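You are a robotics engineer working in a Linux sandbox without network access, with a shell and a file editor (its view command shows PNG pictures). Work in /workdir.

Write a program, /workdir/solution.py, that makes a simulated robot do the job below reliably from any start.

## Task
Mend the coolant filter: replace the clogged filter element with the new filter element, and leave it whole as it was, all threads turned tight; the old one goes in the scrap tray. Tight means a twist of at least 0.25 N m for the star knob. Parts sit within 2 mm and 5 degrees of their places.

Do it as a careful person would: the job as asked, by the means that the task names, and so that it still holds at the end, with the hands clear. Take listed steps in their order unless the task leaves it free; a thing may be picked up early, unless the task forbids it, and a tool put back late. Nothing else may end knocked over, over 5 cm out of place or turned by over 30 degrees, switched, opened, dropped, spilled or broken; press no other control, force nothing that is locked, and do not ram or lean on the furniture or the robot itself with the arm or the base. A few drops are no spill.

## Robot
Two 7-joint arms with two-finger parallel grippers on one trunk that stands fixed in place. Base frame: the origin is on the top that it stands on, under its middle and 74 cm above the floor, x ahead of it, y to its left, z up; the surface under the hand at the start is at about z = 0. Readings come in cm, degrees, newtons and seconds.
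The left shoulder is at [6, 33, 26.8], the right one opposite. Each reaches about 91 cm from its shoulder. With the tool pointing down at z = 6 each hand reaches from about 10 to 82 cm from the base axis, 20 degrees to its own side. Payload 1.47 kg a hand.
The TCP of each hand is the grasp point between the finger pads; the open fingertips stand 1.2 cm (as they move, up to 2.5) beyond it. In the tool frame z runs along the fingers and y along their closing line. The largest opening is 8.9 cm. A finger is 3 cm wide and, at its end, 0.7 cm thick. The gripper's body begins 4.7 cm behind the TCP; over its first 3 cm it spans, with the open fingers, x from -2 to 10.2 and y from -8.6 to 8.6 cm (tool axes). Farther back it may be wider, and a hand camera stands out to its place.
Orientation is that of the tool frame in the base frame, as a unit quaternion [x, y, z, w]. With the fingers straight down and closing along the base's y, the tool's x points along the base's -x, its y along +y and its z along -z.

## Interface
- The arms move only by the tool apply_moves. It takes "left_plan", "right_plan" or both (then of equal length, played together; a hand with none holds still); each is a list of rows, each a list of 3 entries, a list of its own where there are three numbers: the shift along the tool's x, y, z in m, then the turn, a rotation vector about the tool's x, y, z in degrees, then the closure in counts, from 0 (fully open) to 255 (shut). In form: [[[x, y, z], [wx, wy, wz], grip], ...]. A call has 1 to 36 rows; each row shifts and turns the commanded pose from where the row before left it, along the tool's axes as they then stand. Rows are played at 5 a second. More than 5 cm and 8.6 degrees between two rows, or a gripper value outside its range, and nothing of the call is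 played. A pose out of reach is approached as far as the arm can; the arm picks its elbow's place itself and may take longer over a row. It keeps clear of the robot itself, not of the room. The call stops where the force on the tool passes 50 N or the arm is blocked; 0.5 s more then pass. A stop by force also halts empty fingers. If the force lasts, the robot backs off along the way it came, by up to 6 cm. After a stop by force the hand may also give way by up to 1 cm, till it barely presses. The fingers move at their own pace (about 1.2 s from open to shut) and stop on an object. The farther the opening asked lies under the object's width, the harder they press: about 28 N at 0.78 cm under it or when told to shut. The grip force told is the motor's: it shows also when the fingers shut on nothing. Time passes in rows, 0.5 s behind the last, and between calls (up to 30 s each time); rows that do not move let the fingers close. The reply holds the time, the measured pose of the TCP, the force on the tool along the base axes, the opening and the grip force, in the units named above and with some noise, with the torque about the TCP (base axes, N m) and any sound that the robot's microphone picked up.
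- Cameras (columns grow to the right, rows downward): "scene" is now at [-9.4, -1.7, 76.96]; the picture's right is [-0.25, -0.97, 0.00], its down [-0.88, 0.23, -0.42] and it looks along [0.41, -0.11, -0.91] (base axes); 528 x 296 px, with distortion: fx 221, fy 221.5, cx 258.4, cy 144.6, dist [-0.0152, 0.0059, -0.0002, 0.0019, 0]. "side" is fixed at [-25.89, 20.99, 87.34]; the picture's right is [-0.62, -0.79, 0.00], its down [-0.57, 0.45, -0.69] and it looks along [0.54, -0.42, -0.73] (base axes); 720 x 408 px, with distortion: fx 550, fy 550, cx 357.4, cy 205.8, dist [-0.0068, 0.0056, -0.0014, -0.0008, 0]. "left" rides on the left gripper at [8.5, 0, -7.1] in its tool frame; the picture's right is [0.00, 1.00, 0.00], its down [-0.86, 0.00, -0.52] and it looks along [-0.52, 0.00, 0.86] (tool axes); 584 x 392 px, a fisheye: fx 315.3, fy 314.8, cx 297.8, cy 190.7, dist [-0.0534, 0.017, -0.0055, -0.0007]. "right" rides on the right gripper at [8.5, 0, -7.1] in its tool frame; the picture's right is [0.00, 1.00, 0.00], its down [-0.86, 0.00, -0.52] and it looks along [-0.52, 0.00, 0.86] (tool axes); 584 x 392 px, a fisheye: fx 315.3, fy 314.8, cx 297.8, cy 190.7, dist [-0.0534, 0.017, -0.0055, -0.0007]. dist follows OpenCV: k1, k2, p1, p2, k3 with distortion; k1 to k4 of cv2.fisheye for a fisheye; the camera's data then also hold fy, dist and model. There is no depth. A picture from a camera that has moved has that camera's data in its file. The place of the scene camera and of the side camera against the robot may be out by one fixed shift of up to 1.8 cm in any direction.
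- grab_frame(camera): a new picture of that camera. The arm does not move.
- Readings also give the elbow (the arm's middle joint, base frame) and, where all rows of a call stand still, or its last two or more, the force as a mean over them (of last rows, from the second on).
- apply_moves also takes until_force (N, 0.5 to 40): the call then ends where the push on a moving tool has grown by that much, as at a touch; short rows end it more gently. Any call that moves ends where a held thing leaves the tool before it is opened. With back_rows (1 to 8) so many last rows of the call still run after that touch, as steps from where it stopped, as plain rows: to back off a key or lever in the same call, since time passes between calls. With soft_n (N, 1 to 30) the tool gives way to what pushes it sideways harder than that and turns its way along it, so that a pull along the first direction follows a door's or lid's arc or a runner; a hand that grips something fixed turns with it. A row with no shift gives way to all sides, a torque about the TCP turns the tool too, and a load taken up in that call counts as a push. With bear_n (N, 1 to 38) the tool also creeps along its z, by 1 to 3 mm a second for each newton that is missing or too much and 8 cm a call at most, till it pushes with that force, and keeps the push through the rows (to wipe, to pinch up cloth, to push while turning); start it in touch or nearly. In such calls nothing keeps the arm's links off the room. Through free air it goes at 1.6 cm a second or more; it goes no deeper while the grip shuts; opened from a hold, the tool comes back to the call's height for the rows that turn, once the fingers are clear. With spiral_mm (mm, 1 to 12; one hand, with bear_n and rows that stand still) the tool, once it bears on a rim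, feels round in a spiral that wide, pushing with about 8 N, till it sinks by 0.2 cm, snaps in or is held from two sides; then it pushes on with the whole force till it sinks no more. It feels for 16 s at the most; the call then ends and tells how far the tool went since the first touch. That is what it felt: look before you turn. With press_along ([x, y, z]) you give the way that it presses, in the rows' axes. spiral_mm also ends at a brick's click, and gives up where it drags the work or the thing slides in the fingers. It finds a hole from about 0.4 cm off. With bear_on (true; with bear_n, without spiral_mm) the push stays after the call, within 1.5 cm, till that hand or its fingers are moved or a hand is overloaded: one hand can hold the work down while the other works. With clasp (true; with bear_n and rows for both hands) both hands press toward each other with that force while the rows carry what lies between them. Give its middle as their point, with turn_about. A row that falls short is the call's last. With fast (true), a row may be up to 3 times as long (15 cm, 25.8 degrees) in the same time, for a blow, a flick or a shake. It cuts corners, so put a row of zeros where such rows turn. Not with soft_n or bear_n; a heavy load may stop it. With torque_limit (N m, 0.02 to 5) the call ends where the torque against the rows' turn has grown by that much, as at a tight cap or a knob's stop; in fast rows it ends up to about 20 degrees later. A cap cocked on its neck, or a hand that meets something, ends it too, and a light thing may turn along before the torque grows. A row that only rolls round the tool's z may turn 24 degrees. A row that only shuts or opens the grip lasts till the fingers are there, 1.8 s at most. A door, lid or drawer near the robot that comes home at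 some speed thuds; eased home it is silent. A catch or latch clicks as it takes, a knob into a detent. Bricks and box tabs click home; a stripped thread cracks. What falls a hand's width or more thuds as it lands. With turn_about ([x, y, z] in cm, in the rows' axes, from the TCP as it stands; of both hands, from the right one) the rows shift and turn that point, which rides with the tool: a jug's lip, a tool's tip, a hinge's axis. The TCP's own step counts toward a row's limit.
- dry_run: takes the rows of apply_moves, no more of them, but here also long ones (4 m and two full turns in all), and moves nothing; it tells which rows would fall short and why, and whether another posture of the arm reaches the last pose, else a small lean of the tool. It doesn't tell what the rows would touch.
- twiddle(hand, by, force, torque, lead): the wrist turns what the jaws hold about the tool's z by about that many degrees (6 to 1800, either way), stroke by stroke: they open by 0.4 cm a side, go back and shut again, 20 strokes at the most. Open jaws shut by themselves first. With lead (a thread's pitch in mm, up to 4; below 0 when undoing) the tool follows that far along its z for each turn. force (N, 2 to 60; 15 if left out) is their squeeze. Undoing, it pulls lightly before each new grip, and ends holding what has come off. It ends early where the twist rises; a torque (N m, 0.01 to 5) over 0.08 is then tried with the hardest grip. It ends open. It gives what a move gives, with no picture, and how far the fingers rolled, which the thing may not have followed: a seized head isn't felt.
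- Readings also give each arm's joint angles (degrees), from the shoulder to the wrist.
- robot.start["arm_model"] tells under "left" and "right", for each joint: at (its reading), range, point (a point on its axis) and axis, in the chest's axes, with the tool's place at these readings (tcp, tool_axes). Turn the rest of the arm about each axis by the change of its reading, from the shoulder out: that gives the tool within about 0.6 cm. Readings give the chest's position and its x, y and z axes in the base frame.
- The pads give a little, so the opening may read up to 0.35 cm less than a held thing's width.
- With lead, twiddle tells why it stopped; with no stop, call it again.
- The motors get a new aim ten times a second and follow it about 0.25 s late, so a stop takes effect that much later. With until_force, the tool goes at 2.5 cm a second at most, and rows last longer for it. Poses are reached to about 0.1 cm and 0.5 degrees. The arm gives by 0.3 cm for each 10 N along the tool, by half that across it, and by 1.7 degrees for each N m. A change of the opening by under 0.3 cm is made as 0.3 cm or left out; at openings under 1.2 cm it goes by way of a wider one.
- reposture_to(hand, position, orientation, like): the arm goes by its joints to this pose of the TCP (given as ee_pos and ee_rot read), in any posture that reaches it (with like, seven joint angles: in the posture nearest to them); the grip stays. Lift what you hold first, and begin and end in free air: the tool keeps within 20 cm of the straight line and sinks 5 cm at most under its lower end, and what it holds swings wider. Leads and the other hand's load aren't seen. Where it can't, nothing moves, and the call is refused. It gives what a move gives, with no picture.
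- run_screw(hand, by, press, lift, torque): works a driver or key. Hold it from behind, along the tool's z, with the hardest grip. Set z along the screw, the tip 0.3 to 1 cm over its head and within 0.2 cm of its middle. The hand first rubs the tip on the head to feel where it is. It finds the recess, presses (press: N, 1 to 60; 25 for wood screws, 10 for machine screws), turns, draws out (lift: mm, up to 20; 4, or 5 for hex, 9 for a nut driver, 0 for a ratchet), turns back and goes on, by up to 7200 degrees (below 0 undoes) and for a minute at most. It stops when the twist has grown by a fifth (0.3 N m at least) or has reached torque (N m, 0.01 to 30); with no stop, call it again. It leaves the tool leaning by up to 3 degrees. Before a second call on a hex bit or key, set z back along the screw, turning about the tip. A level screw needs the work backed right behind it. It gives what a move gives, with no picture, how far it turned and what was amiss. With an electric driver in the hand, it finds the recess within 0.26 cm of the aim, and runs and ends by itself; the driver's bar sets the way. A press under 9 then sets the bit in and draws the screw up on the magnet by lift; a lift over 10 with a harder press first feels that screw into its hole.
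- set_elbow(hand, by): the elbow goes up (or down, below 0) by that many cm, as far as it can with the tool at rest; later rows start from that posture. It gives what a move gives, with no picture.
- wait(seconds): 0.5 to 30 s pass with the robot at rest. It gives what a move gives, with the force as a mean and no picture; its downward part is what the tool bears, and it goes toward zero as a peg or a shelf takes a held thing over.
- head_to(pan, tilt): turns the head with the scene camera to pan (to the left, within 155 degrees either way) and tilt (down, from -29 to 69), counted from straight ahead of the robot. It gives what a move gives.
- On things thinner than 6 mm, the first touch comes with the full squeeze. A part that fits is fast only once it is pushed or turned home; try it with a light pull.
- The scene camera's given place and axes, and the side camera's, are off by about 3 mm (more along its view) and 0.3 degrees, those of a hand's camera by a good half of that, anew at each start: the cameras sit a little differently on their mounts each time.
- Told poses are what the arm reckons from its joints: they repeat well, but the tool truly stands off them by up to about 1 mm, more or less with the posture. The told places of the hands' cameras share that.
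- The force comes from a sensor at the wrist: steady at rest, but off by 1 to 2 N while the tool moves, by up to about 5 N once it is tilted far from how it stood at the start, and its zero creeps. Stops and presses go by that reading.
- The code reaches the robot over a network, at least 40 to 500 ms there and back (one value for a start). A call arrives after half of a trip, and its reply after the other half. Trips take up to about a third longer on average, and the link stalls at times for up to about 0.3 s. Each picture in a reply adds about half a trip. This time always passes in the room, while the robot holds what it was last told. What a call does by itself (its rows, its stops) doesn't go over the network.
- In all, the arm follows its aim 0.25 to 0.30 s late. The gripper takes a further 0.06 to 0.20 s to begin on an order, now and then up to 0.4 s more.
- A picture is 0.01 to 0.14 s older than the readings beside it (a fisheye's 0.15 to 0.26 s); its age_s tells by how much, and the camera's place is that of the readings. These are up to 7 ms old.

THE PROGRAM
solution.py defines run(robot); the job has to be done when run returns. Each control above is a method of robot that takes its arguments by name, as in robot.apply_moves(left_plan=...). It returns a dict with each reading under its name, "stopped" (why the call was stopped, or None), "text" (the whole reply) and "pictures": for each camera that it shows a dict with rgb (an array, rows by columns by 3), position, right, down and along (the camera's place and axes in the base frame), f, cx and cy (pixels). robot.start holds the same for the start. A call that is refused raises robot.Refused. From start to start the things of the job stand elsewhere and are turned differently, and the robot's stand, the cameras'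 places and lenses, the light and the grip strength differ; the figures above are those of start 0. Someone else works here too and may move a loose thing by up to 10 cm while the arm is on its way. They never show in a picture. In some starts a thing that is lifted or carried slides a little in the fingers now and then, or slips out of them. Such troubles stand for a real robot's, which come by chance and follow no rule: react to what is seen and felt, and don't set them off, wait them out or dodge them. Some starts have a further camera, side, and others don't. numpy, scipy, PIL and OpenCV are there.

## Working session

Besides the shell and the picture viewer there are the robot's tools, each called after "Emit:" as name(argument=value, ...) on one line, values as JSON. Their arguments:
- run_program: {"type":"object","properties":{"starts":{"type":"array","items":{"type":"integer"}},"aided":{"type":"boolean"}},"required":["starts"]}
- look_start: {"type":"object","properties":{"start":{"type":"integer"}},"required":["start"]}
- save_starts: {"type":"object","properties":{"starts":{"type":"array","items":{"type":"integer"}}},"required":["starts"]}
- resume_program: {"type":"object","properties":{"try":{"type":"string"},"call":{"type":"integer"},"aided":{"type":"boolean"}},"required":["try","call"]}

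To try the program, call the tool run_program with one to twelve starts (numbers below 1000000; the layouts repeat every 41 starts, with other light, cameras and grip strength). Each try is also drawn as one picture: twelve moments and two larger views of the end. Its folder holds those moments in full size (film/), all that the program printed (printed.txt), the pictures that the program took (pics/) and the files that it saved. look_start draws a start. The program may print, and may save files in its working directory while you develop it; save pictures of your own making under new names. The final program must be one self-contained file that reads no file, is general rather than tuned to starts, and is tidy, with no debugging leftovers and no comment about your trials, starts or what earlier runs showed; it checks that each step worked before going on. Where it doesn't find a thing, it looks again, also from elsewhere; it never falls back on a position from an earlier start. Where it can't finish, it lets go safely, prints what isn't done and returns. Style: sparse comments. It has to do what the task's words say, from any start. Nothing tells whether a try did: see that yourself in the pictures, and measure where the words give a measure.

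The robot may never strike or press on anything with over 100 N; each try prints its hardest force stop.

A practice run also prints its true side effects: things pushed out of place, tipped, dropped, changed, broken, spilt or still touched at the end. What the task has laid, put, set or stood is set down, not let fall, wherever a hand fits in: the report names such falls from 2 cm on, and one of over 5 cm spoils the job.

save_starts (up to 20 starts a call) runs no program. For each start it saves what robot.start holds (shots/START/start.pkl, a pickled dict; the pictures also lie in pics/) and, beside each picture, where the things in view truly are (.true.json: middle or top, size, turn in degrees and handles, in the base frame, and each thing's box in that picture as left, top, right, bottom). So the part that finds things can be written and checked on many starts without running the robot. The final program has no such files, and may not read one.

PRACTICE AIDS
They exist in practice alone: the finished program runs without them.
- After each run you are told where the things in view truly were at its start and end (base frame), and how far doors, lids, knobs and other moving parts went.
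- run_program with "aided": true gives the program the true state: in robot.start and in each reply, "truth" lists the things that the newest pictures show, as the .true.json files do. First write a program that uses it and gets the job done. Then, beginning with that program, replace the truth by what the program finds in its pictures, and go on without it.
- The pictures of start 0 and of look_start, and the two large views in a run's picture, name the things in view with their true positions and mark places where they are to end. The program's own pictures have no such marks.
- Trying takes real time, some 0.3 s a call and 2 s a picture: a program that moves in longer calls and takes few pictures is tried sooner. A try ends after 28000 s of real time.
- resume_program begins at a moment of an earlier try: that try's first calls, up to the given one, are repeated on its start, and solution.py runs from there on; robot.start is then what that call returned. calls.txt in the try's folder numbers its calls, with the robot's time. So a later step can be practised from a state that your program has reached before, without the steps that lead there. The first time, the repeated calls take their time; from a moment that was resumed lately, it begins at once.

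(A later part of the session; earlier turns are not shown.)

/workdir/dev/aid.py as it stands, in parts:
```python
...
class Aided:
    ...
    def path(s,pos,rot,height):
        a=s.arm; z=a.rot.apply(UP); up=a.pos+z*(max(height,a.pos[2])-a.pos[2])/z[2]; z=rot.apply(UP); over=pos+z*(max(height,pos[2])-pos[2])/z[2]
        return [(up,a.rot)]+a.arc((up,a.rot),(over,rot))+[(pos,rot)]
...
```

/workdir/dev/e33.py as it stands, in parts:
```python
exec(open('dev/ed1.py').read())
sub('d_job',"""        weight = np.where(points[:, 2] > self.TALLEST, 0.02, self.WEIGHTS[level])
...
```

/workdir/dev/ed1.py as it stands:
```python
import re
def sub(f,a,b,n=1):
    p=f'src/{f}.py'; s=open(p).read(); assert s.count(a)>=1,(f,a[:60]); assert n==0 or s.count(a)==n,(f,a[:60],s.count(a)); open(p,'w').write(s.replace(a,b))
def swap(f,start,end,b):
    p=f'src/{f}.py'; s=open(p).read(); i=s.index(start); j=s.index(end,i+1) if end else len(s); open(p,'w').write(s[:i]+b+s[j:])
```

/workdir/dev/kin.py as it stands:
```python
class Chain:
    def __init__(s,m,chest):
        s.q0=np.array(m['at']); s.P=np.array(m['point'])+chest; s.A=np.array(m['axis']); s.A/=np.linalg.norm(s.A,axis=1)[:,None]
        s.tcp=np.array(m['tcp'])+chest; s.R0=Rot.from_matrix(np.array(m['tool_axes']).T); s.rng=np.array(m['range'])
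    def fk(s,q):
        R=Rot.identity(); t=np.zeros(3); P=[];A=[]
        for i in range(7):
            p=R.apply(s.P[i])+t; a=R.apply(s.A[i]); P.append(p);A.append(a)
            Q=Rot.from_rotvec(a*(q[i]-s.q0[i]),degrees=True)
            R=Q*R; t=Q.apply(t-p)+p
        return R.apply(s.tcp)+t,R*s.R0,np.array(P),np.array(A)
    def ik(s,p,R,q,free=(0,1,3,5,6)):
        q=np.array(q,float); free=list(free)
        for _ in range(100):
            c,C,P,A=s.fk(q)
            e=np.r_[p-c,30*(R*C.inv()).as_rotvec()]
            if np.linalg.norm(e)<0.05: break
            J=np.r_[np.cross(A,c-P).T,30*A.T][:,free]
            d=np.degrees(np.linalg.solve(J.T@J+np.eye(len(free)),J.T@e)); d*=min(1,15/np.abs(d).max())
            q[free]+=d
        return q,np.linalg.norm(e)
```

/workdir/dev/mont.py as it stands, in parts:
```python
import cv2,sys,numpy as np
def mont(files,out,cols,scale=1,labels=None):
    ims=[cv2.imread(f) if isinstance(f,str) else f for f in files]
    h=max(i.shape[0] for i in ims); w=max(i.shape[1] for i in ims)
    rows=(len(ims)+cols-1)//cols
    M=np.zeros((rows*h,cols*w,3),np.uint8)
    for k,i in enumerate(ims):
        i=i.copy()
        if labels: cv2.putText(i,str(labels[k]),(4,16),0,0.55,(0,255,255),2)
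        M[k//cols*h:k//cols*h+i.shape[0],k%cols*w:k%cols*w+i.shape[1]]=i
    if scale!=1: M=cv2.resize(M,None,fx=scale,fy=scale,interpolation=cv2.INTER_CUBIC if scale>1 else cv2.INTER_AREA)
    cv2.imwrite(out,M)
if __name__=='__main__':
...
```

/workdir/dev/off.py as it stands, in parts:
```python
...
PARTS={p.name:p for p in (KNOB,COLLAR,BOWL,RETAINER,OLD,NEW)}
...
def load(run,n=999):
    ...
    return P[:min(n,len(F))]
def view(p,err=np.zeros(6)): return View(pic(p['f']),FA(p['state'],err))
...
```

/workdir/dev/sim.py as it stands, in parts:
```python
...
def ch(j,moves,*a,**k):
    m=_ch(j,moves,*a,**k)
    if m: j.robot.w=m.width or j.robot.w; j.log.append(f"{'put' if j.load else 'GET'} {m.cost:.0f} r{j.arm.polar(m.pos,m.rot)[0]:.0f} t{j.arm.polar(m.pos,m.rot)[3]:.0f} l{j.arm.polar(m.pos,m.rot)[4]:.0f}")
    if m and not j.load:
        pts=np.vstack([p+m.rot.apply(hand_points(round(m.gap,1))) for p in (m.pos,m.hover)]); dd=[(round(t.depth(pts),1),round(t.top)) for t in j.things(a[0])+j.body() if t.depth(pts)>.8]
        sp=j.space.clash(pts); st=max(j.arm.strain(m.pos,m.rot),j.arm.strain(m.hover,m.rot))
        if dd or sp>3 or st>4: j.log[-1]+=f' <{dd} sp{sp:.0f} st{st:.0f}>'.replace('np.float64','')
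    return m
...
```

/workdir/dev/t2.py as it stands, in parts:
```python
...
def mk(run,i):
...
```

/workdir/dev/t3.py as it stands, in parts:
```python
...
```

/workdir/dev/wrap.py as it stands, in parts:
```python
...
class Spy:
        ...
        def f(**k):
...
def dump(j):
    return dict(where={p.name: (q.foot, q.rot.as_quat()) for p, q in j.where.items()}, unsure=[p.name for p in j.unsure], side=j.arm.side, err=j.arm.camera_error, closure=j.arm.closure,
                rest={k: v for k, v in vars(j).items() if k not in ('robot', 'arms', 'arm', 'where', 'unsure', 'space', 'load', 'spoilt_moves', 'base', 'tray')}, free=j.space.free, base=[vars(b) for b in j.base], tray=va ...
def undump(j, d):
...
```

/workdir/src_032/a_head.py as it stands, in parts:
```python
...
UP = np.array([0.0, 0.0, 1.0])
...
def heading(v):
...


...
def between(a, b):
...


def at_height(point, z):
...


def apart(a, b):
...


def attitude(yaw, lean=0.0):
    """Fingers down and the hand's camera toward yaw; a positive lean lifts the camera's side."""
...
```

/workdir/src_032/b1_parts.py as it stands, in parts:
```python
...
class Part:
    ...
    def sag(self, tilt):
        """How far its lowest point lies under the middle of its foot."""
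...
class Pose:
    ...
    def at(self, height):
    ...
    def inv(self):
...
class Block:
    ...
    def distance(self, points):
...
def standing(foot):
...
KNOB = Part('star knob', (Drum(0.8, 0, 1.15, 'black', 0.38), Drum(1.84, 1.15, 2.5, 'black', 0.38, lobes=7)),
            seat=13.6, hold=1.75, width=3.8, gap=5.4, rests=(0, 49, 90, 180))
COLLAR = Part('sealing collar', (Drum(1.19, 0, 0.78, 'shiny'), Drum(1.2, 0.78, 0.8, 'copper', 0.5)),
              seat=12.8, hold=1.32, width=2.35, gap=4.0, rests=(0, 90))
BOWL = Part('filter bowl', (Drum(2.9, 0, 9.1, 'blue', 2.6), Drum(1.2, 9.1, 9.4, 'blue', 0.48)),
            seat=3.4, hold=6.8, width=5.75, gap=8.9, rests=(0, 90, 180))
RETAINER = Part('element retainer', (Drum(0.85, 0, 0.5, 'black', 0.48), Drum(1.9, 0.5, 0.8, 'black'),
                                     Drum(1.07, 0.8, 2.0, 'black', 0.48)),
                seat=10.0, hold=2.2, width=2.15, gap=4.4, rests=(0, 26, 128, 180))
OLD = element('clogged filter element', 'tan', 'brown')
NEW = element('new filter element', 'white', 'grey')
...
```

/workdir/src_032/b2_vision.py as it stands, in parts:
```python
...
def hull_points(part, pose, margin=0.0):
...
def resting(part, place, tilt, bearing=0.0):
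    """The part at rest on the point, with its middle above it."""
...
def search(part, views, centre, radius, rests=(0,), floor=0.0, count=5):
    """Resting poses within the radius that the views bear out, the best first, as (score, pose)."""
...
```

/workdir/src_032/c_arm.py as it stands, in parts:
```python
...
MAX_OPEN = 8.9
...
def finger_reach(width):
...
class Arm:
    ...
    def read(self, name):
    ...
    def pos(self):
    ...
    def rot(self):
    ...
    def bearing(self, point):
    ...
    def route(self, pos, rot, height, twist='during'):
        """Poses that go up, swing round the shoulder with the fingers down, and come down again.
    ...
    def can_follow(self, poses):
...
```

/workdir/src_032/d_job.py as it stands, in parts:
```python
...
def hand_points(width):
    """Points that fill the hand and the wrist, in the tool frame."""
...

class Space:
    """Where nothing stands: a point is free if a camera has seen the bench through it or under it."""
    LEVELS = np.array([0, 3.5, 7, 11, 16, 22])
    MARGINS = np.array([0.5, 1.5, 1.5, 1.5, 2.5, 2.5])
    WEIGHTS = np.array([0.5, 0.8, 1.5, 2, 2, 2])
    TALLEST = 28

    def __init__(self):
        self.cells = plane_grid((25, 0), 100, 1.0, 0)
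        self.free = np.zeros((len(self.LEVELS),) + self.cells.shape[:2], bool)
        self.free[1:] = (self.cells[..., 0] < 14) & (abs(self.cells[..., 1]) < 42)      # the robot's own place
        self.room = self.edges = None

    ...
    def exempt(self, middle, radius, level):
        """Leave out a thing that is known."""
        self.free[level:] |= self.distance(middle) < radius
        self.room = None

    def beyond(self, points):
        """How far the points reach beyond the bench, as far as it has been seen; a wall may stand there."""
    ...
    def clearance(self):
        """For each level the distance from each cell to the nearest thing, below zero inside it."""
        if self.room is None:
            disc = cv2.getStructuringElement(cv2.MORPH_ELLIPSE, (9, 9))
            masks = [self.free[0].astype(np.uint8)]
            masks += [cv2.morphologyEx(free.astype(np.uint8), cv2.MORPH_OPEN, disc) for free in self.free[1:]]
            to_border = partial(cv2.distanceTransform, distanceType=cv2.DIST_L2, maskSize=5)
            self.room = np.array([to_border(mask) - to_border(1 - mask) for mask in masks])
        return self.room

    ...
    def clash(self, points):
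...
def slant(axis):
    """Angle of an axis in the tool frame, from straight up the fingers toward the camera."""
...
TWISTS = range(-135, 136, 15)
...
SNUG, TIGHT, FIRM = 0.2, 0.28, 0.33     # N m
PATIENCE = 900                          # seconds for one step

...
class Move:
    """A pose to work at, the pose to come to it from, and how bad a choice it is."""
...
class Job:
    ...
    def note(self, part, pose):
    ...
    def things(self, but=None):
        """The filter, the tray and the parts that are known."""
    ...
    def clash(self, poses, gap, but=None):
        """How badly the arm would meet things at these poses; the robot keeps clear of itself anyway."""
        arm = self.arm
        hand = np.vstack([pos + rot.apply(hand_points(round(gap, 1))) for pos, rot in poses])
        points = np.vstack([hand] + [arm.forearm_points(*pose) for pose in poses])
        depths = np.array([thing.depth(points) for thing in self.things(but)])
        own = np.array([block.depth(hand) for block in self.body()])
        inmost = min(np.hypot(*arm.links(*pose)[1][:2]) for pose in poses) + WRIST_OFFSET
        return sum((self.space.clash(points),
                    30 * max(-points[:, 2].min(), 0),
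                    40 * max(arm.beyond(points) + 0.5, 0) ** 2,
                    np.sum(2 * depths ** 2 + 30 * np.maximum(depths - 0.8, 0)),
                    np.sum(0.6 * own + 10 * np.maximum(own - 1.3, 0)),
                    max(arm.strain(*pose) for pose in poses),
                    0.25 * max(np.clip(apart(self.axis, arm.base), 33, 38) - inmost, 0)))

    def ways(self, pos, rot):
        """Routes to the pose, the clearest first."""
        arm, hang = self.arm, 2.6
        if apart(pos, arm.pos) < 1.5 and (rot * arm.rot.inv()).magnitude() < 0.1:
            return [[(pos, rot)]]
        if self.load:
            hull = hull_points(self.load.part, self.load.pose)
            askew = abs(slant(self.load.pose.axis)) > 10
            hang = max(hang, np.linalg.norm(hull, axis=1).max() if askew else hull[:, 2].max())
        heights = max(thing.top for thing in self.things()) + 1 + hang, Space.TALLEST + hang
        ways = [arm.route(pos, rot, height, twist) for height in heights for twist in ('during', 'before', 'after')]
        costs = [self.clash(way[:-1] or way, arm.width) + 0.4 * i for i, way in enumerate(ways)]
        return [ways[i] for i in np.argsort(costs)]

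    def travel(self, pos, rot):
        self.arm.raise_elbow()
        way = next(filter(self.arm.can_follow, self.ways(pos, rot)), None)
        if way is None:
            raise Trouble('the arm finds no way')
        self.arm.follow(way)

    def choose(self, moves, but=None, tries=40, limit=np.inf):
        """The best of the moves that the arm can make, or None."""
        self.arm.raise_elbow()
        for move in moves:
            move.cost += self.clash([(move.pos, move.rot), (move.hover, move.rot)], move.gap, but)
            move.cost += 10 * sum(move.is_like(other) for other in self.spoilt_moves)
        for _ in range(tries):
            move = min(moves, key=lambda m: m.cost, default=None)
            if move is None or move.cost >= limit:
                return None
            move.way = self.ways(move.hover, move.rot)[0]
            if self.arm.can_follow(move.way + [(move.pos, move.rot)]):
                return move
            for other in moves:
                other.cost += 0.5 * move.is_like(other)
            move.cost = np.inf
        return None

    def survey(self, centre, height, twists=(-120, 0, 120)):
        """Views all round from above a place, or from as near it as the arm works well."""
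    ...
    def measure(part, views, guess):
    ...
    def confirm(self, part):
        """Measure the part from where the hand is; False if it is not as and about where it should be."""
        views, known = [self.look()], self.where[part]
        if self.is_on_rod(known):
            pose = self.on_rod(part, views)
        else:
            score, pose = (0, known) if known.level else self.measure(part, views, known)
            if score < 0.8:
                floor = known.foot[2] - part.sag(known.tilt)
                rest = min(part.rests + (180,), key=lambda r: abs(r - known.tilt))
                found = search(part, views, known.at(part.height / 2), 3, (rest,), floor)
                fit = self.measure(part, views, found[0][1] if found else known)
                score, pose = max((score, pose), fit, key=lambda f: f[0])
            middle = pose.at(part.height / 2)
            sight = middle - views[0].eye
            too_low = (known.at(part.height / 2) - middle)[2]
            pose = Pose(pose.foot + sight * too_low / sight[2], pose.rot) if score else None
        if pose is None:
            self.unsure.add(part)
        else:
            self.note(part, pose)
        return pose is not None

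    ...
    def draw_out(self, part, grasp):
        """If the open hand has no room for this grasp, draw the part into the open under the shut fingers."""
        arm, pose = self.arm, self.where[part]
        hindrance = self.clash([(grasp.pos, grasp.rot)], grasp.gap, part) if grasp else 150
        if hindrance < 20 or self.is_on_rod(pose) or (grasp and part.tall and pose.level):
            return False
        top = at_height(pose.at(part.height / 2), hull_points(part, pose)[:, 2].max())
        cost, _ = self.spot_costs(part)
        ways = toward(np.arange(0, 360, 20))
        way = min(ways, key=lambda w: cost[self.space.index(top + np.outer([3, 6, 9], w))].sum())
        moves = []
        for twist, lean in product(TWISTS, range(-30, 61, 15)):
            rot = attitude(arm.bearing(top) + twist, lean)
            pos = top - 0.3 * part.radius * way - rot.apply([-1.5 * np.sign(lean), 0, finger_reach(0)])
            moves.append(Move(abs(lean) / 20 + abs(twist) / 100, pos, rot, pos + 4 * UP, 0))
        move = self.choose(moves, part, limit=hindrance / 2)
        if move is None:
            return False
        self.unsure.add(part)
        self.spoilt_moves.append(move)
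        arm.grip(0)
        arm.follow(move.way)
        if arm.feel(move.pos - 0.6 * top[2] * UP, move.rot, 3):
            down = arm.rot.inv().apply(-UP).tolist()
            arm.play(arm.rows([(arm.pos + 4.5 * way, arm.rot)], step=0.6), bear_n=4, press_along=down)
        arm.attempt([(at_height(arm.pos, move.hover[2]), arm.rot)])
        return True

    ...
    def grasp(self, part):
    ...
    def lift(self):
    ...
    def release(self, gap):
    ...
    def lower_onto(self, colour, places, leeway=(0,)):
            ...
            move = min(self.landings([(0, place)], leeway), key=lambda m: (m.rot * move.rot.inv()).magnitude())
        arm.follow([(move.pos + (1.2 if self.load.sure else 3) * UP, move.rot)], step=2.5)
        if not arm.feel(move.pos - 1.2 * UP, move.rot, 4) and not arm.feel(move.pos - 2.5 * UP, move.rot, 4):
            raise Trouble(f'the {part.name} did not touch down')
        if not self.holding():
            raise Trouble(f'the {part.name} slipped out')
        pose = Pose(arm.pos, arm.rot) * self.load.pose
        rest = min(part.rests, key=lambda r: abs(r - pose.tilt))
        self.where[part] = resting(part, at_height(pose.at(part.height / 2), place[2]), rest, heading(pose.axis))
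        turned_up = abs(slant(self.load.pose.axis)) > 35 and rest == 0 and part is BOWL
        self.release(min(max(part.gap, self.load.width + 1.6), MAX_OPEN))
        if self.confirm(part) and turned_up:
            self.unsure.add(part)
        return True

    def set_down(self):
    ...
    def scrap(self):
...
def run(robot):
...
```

```bash
cd /workdir && cat > dev/e34.py <<'E'
exec(open('dev/ed1.py').read())
swap('d_job','    def ways(self, pos, rot):','    def travel(','''    def ways(self, pos, rot):
        """Routes to the pose that keep the hand off the walls, the clearest first."""
        arm, hang, fingers = self.arm, 2.6, rot.apply(UP)
        if apart(pos, arm.pos) < 1.5 and (rot * arm.rot.inv()).magnitude() < 0.1:
            return [[(pos, rot)]]
        if self.load:
            hull = hull_points(self.load.part, self.load.pose)
            askew = abs(slant(self.load.pose.axis)) > 10
            hang = max(hang, np.linalg.norm(hull, axis=1).max() if askew else hull[:, 2].max())
        heights = max(thing.top for thing in self.things()) + 1 + hang, Space.TALLEST + hang
        run_ups = [[]] + [[(pos, rot)]] * int(between(fingers, -UP) > 25)
        ways = [arm.route(pos - 15 * len(run_up) * fingers, rot, height, twist) + run_up
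                for run_up, height, twist in product(run_ups, heights, ('during', 'before', 'after'))]
        allowed = max(arm.beyond(placed_hand([(arm.pos, arm.rot), (pos, rot)], arm.width)), 0) + 0.3
        ways = [way for way in ways if arm.beyond(placed_hand(way, arm.width)) < allowed]
        costs = [self.clash(way[:-1] or way, arm.width) + 0.4 * i for i, way in enumerate(ways)]
        return [ways[i] for i in np.argsort(costs)]

''')
sub('d_job','''        hand = np.vstack([pos + rot.apply(hand_points(round(gap, 1))) for pos, rot in poses])
''','''        hand = placed_hand(poses, gap)
''')
sub('d_job','''class Space:''','''def placed_hand(poses, width):
    return np.vstack([pos + rot.apply(hand_points(round(width, 1))) for pos, rot in poses])


class Space:''')
sub('d_job','''            move.way = self.ways(move.hover, move.rot)[0]
            if self.arm.can_follow(move.way + [(move.pos, move.rot)]):
''','''            move.way = next(iter(self.ways(move.hover, move.rot)), None)
            if move.way and self.arm.can_follow(move.way + [(move.pos, move.rot)]):
''')
sub('d_job','''            score, pose = (0, known) if known.level else self.measure(part, views, known)
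            if score < 0.8:
                floor = known.foot[2] - part.sag(known.tilt)
                rest = min(part.rests + (180,), key=lambda r: abs(r - known.tilt))
                found = search(part, views, known.at(part.height / 2), 3, (rest,), floor)
                fit = self.measure(part, views, found[0][1] if found else known)
                score, pose = max((score, pose), fit, key=lambda f: f[0])
            middle = pose.at(part.height / 2)
''','''            rest = min(part.rests + (180,), key=lambda r: abs(r - known.tilt))
            nearby = partial(search, part, views, known.at(part.height / 2), 3,
                             floor=known.foot[2] - part.sag(known.tilt))
            score, pose = (0, known) if known.level else self.measure(part, views, known)
            if score < 0.8:
                found = nearby((rest,))
                fit = self.measure(part, views, found[0][1] if found else known)
                score, pose = max((score, pose), fit, key=lambda f: f[0])
            toppled = nearby([r for r in part.rests if r != rest])[:3] if known.level else []
            if any(self.measure(part, views, guess)[0] > score + 0.01 for _, guess in toppled):
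                score = 0
            middle = pose.at(part.height / 2)
''')
sub('d_job','''        self.where[part] = resting(part, at_height(pose.at(part.height / 2), place[2]), rest, heading(pose.axis))
        turned_up = abs(slant(self.load.pose.axis)) > 35 and rest == 0 and part is BOWL
        self.release(min(max(part.gap, self.load.width + 1.6), MAX_OPEN))
        if self.confirm(part) and turned_up:
            self.unsure.add(part)
''','''        turned = self.where[part].tilt > 20 and part is not OLD
        self.where[part] = resting(part, at_height(pose.at(part.height / 2), place[2]), rest, heading(pose.axis))
        self.release(min(max(part.gap, self.load.width + 1.6), MAX_OPEN))
        if self.confirm(part) and turned:
            self.unsure.add(part)
''')
E
python3 dev/e34.py && cat > dev/t4.py <<'E'
exec(open('dev/t2.py').read().rsplit("if __name__",1)[0])
# normal flow on recorded layouts: how many ways does the wall rule reject
_w=Job.ways
def ways(j,pos,rot):
    o=_w(j,pos,rot); j.nw.append(len(o)); j.bey=max([j.bey]+[j.arm.beyond(placed_hand(w,j.arm.width)) for w in o[:1]]); return o
Job.ways=ways
def one(run):
    try: r,j=mk(run,1)
    except Exception as e: return None
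    j.nw=[]; j.bey=-99; r.w=0
    try:
        for p in (KNOB,COLLAR,BOWL,RETAINER): j.grasp(p); j.lift(); j.set_down()
        j.grasp(OLD); j.lift(); j.scrap(); j.grasp(NEW); j.lift(); j.travel(at_height(j.axis,22),attitude(j.arm.bearing(j.axis))); j.load=None; j.survey(j.tray.middle,30)
    except Trouble as e: return f'{run} {e}'
    return f'{run[4:]} {sorted(set(j.nw))} bey {j.bey:.0f} max {max(float(l.split()[1]) for l in j.log):.0f}'
Job.look_past_load=lambda j,*a:None
import multiprocessing as mp
runs=[r[5:] for p in ('027','029','030','032') for r in sorted(glob.glob(f'runs/{p}_start*'))]
with mp.Pool(2) as pool: print(' | '.join(x for x in pool.map(one,runs,1) if x))
E
time OMP_NUM_THREADS=1 python3 dev/t4.py
```

```text
multiprocessing.pool.RemoteTraceback: 
"""
Traceback (most recent call last):
  File "/workdir/dev/t4.py", line 13, in one
    j.grasp(OLD); j.lift(); j.scrap(); j.grasp(NEW); j.lift(); j.travel(at_height(j.axis,22),attitude(j.arm.bearing(j.axis))); j.load=None; j.survey(j.tray.middle,30)
                                                                                                                                            ~~~~~~~~^^^^^^^^^^^^^^^^^^
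  File "<string>", line 252, in survey
  File "<string>", line 38, in ch
IndexError: tuple index out of range
"""

The above exception was the direct cause of the following exception:

Traceback (most recent call last):
  File "/workdir/dev/t4.py", line 19, in <module>
    with mp.Pool(2) as pool: print(' | '.join(x for x in pool.map(one,runs,1) if x))
                                                         ~~~~~~~~^^^^^^^^^^^^
IndexError: tuple index out of range

real	5m27.660s
user	10m15.313s
sys	0m3.646s
```

```bash
cd /workdir && sed -i 's/j.things(a\[0\])/j.things(a[0] if a else None)/' dev/sim.py && sed -i "s/for p in ('027','029','030','032')/for p in ('027','029','032')/" dev/t4.py && time OMP_NUM_THREADS=1 python3 dev/t4.py
```

```text
start146 [6] bey -17 max 7 | start147 [6] bey -10 max 14 | start148 [6] bey -17 max 8 | start149 [6] bey -22 max 7 | start150 [6] bey -16 max 11 | start151 [6] bey -28 max 9 | start152 [6] bey -28 max 8 | start153 [6] bey -15 max 12 | start154 [6, 12] bey -19 max 12 | start155 [6] bey -29 max 12 | start156 [6] bey -15 max 10 | start157 [6] bey -18 max 9 | start158 [6] bey -16 max 12 | start159 [6] bey -23 max 9 | start161 [6] bey -17 max 9 | start162 [6] bey -25 max 10 | start164 [6] bey -24 max 15 | start165 [6] bey -27 max 8 | start176 [6] bey -34 max 11 | start177 [6] bey -23 max 8 | start178 [6] bey -23 max 10 | start179 [6] bey -28 max 7 | start180 [6] bey -27 max 8 | start181 [6] bey -21 max 8 | start129 [6] bey -27 max 12 | start166 [6, 12] bey -25 max 15 | start167 [6] bey -25 max 10 | start168 [6] bey -21 max 7 | start169 [6] bey -15 max 10 | start171 [6] bey -19 max 9 | start172 [6] bey -28 max 12 | start173 [6] bey -27 max 11 | start186 [6] bey -26 max 11 | start190 [6] bey -23 max 7 | start191 [6] bey -16 max 11 |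 start192 [6] bey -28 max 8
real	4m14.181s
user	7m59.517s
sys	0m3.171s
```

```bash
cd /workdir && cat > dev/cf5.py <<'E'
import sys,re; sys.path.insert(0,'dev')
exec(open('dev/off.py').read())
def one(run):
    P={p['n']:p for p in load(run)}; out=[]
    for l in open(run+'/notes.txt'):
        m=re.match(r'\[(\d+) t\d+\]\s+confirm (.*) True \[(.*?)\] err \[.*\] tilt (\d+)/(\d+)( \(unseen\))?',l)
        if not m or m[6] or int(m[1]) not in P: continue
        part=PARTS[m[2]]; mid=np.array(m[3].split(),float); t,tt=int(m[4]),int(m[5]); floor=mid[2]-part.height/2
        if t!=0 or floor>0.5: continue
        p=P[int(m[1])]; v=view(p,np.array(p['err']))
        j=Job.__new__(Job); j.look=lambda:v; j.where={part:standing(mid-part.height/2*UP+[0.08,-0.08,0])}; j.axis=np.array([999.,0,0]); j.unsure=set(); j.note=lambda *a:None
        t0=time.time(); out.append((part.name,tt,j.confirm(part),run[5:],m[1],time.time()-t0))
    return out
import multiprocessing as mp
runs=sorted(glob.glob('runs/029_start*'))+sorted(glob.glob('runs/027_start*'))
with mp.Pool(2) as pool: R=sum(pool.map(one,runs,1),[])
for name in PARTS:
    rr=[r for r in R if r[0]==name]; print(name,len(rr),'t',round(np.mean([r[5] for r in rr]),1),[r[1:5] for r in rr if not r[2] or r[1]>10])
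E
time OMP_NUM_THREADS=1 python3 dev/cf5.py; sed -n 312,318p runs/032_start190/calls.txt; awk '$1>=313 && $1<=317' runs/032_start190/log.txt | cut -c1-170; awk '$1>=335 && $1<=338' runs/032_start190/log.txt | cut -c1-170
```

```text
star knob 47 t 1.4 []
sealing collar 45 t 0.4 []
filter bowl 52 t 0.7 []
element retainer 47 t 0.9 []
clogged filter element 24 t 0.6 []
new filter element 31 t 0.5 []
312 564.0 s apply_moves
313 566.1 s apply_moves
314 568.7 s wait
315 570.8 s apply_moves
316 571.1 s dry_run
317 575.4 s apply_moves
318 575.5 s grab_frame
313 attempt<travel<fit<one apply l  t 566.1 [19.47, -0.61, 23.57] F [0.37, -0.34, -0.4] Tz 0.01 w 0.0 21.7 J [54, -22, 12, 136, 5, 65, -4] 
314 attempt<travel<fit<one wait l {'seconds': 2} t 568.7 [19.47, -0.61, 23.57] F [0.38, -0.28, -0.38] Tz 0.01 w 0.0 22.0 J [54, -22, 12, 136, 5, 65, -4] 
315 grip<seek<one apply l  t 570.8 [19.47, -0.61, 23.55] F [0.37, -0.23, -0.37] Tz 0.01 w 8.88 0.1 J [54, -22, 12, 136, 5, 65, -4] 
317 attempt<survey<seek<one apply l  t 575.4 [19.42, -0.59, 29.92] F [0.54, -0.21, -0.12] Tz 0.01 w 8.88 0.1 J [33, -27, 29, 128, 13, 77, 108] 
335 attempt<inspect<seek<one apply l  t 612.0 [60.04, 14.48, 30.54] F [0.4, -0.4, -0.2] Tz 0.01 w 8.88 0.2 J [22, 19, -4, 80, 1, 81, -124] 
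336 attempt<inspect<seek<one apply l  t 614.1 [60.68, 14.9, 19.94] F [0.68, -0.58, -0.63] Tz 0.01 w 8.88 0.0 J [20, 22, -2, 94, 1, 65, -131] 
337 look<inspect<seek<one PIC
real	1m56.464s
user	3m37.579s
sys	0m2.493s
```

```bash
cd /workdir && cat > dev/t5.py <<'E'
exec(open('dev/t3.py').read().split("for run,i,part")[0])
for place,b in (((66.65,18.4,0),90),((66.65,18.4,0),-90),((64.5,18.4,0),90),((62,18.4,0),90),((64.8,25,0),180),((64.8,25,0),0)):
    r,j=mk('032_start190',8); j.where[BOWL]=resting(BOWL,np.array(place,float),90,b); j.note(BOWL,j.where[BOWL]); r.w=0; t=time.time(); xs=[]
    am=r.apply_moves
    def am2(left_plan,**k):
        for row in left_plan:
            o=am([row],**k); xs.append(placed_hand([(np.array(o['left_ee_pos']),Rotation.from_quat(o['left_ee_rot']))],o['left_gripper_width'])[:,0].max())
        return o
    r.apply_moves=am2
    try: j.grasp(BOWL)
    except Trouble as e: j.log.append(str(e))
    print(place,b,' ; '.join(j.log), j.arm.pos.round(1),'xmax',round(max(xs,default=0),1),'edge',round(70-j.arm.beyond(np.array([70.,18,0])),1),f'{time.time()-t:.0f}s')
E
python3 dev/t5.py; awk 'length>120{print FILENAME": "FNR}' src/*.py
```

```text
(66.65, 18.4, 0) 90 GET 42 r62 t31 l60 <[] sp3 st36> ; h150 draw=True ; drawn [66.2 17.7 12.3] xmax 69.2 edge 70.5 2s
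(66.65, 18.4, 0) -90 GET 42 r62 t31 l60 <[] sp3 st36> ; h150 draw=True ; drawn [66.2 17.7 12.3] xmax 69.2 edge 70.5 2s
(64.5, 18.4, 0) 90 GET 34 r60 t46 l60 <[] sp14 st16> ; h150 draw=True ; drawn [64.2 17.7 12.3] xmax 67.1 edge 68.5 3s
(62, 18.4, 0) 90 GET 6 r59 t-135 l-30 ; h150 draw=True ; drawn [63.  18.5 12.6] xmax 66.9 edge 68.5 2s
(64.8, 25, 0) 180 GET 22 r58 t-154 l-20 [63.1 24.9  3.8] xmax 67.8 edge 68.5 1s
(64.8, 25, 0) 0 GET 53 r58 t-154 l-20 [63.1 24.9  3.8] xmax 67.8 edge 68.5 1s
```

```bash
cd /workdir && cat > dev/e35.py <<'E'
exec(open('dev/ed1.py').read())
sub('d_job','''        self.free[1:] = (self.cells[..., 0] < 14)''','''        self.known = self.free.copy()
        self.free[1:] = (self.cells[..., 0] < 14)''')
sub('d_job','''        self.free[level:] |= self.distance(middle) < radius''','''        self.known[level:] |= self.distance(middle) < radius''')
sub('d_job','''            masks = [self.free[0].astype(np.uint8)]
            masks += [cv2.morphologyEx(free.astype(np.uint8), cv2.MORPH_OPEN, disc) for free in self.free[1:]]
''','''            masks = list((self.free | self.known).astype(np.uint8))
            masks[1:] = [cv2.morphologyEx(mask, cv2.MORPH_OPEN, disc) for mask in masks[1:]]
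''')
sub('d_job','''        for twist, lean in product(TWISTS, range(-30, 61, 15)):
            rot = attitude(arm.bearing(top) + twist, lean)
            pos = top - 0.3 * part.radius * way - rot.apply([-1.5 * np.sign(lean), 0, finger_reach(0)])
            moves.append(Move(abs(lean) / 20 + abs(twist) / 100, pos, rot, pos + 4 * UP, 0))
''','''        for twist, lean, hook in product(TWISTS, range(-30, 61, 15), (0.3, -0.1)):
            rot = attitude(arm.bearing(top) + twist, lean)
            pos = top - hook * part.radius * way - rot.apply([-1.5 * np.sign(lean), 0, finger_reach(0)])
            moves.append(Move(abs(lean) / 20 + abs(twist) / 100 + 6 * (hook < 0), pos, rot, pos + 4 * UP, 0))
''')
E
python3 dev/e35.py && sed -i 's/free=j.space.free, base/free=j.space.free | j.space.known, base/' dev/wrap.py && python3 dev/t5.py && python3 dev/t3.py | cut -c1-200; awk 'length>120{print FILENAME": "FNR}' src/*.py; grep -n "\.free\b" src/*.py | cut -c1-120
```

```text
(66.65, 18.4, 0) 90 GET 40 r61 t46 l60 <[] sp14 st16> ; h150 draw=True ; drawn [65.2 17.8 12.3] xmax 68.1 edge 68.5 4s
(66.65, 18.4, 0) -90 GET 40 r61 t46 l60 <[] sp14 st16> ; h150 draw=True ; drawn [65.2 17.8 12.3] xmax 68.1 edge 68.5 3s
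(64.5, 18.4, 0) 90 GET 19 r60 t46 l45 <[] sp5 st6> ; h150 draw=True ; drawn [63.7 18.1 12.6] xmax 67.9 edge 68.5 3s
(62, 18.4, 0) 90 GET 6 r59 t-135 l-30 ; h150 draw=True ; drawn [63.  18.5 12.6] xmax 66.9 edge 68.5 3s
(64.8, 25, 0) 180 GET 22 r58 t-154 l-20 [63.1 24.9  3.8] xmax 67.8 edge 68.5 1s
(64.8, 25, 0) 0 GET 53 r58 t-154 l-20 [63.1 24.9  3.8] xmax 67.8 edge 68.5 1s
star knob (25.2, 0.8, 0) GET 3 r37 t61 l0 ; h150 draw=True ; drawn [24.7  0.6 10.1]
star knob (25.2, 0.8, 0) GET 3 r37 t61 l0 ; h150 draw=True ; drawn [24.7  0.6 10.1]
filter bowl (13.4, 27.8, 0) GET 37 r9 t-113 l60 <[((3.2), 35)] sp1 st0> ; GET 6 r9 t-141 l60 ; h24 draw=True ; drawn [14.  28.6 12.3]
filter bowl (12.4, 26.6, 0) GET 37 r9 t-113 l60 <[((3.2), 35)] sp1 st0> ; GET 5 r9 t-142 l60 ; h24 draw=True ; drawn [13.3 27.4 12.3]
star knob (45.3, 6.6, 0) GET 13 r48 t-90 l49 [46.4  7.6  2.8]
new filter element (25.6, 0, 0) GET 133 r37 t130 l-20 <[((2.5), 3), ((1.7), 13), ((1.0), 3)] sp1 st5> ; GET 1 r38 t60 l0 ; h111 draw=True ; drawn [25.1  0.4 10.8]
filter bowl (26.3, 0, 0) GET 65 r37 t129 l-20 <[((1.7), 3), ((0.9), 3)] sp1 st3> ; GET 0 r38 t30 l0 ; h43 draw=True ; drawn [25.6  0.6 12.2]
filter bowl (6, 4, 0) GET 67 r30 t-134 l15 <[((3.0), 80)] sp2 st0> ; GET 5 r29 t-105 l45 <[((0.9), 80)] sp0 st1> ; h21 draw=True ; drawn [ 5.9  4.4 12.6]
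src/d_job.py:28:        self.free = np.zeros((len(self.LEVELS),) + self.cells.shape[:2], bool)
src/d_job.py:29:        self.known = self.free.copy()
src/d_job.py:30:        self.free[1:] = (self.cells[..., 0] < 14) & (abs(self.cells[..., 1]) < 42)      # the robot's ow
src/d_job.py:41:            self.free[k:] |= seen_through & (distance < 2 * (view.eye[2] - z))
src/d_job.py:53:            seen = self.cells[cv2.morphologyEx(self.free[0].astype(np.uint8), cv2.MORPH_OPEN, disc) > 0]
src/d_job.py:61:            masks = list((self.free | self.known).astype(np.uint8))
```

```bash
cd /workdir && sed -i 's/^PATIENCE = 900  /PATIENCE = 1500 /' src/d_job.py && grep -n "^PATIENCE" src/d_job.py && cp -r src src_033 && python3 build.py cap=3400 with=inj drops=3 seed=11
```

```text
99:PATIENCE = 1500                         # seconds for one step
```

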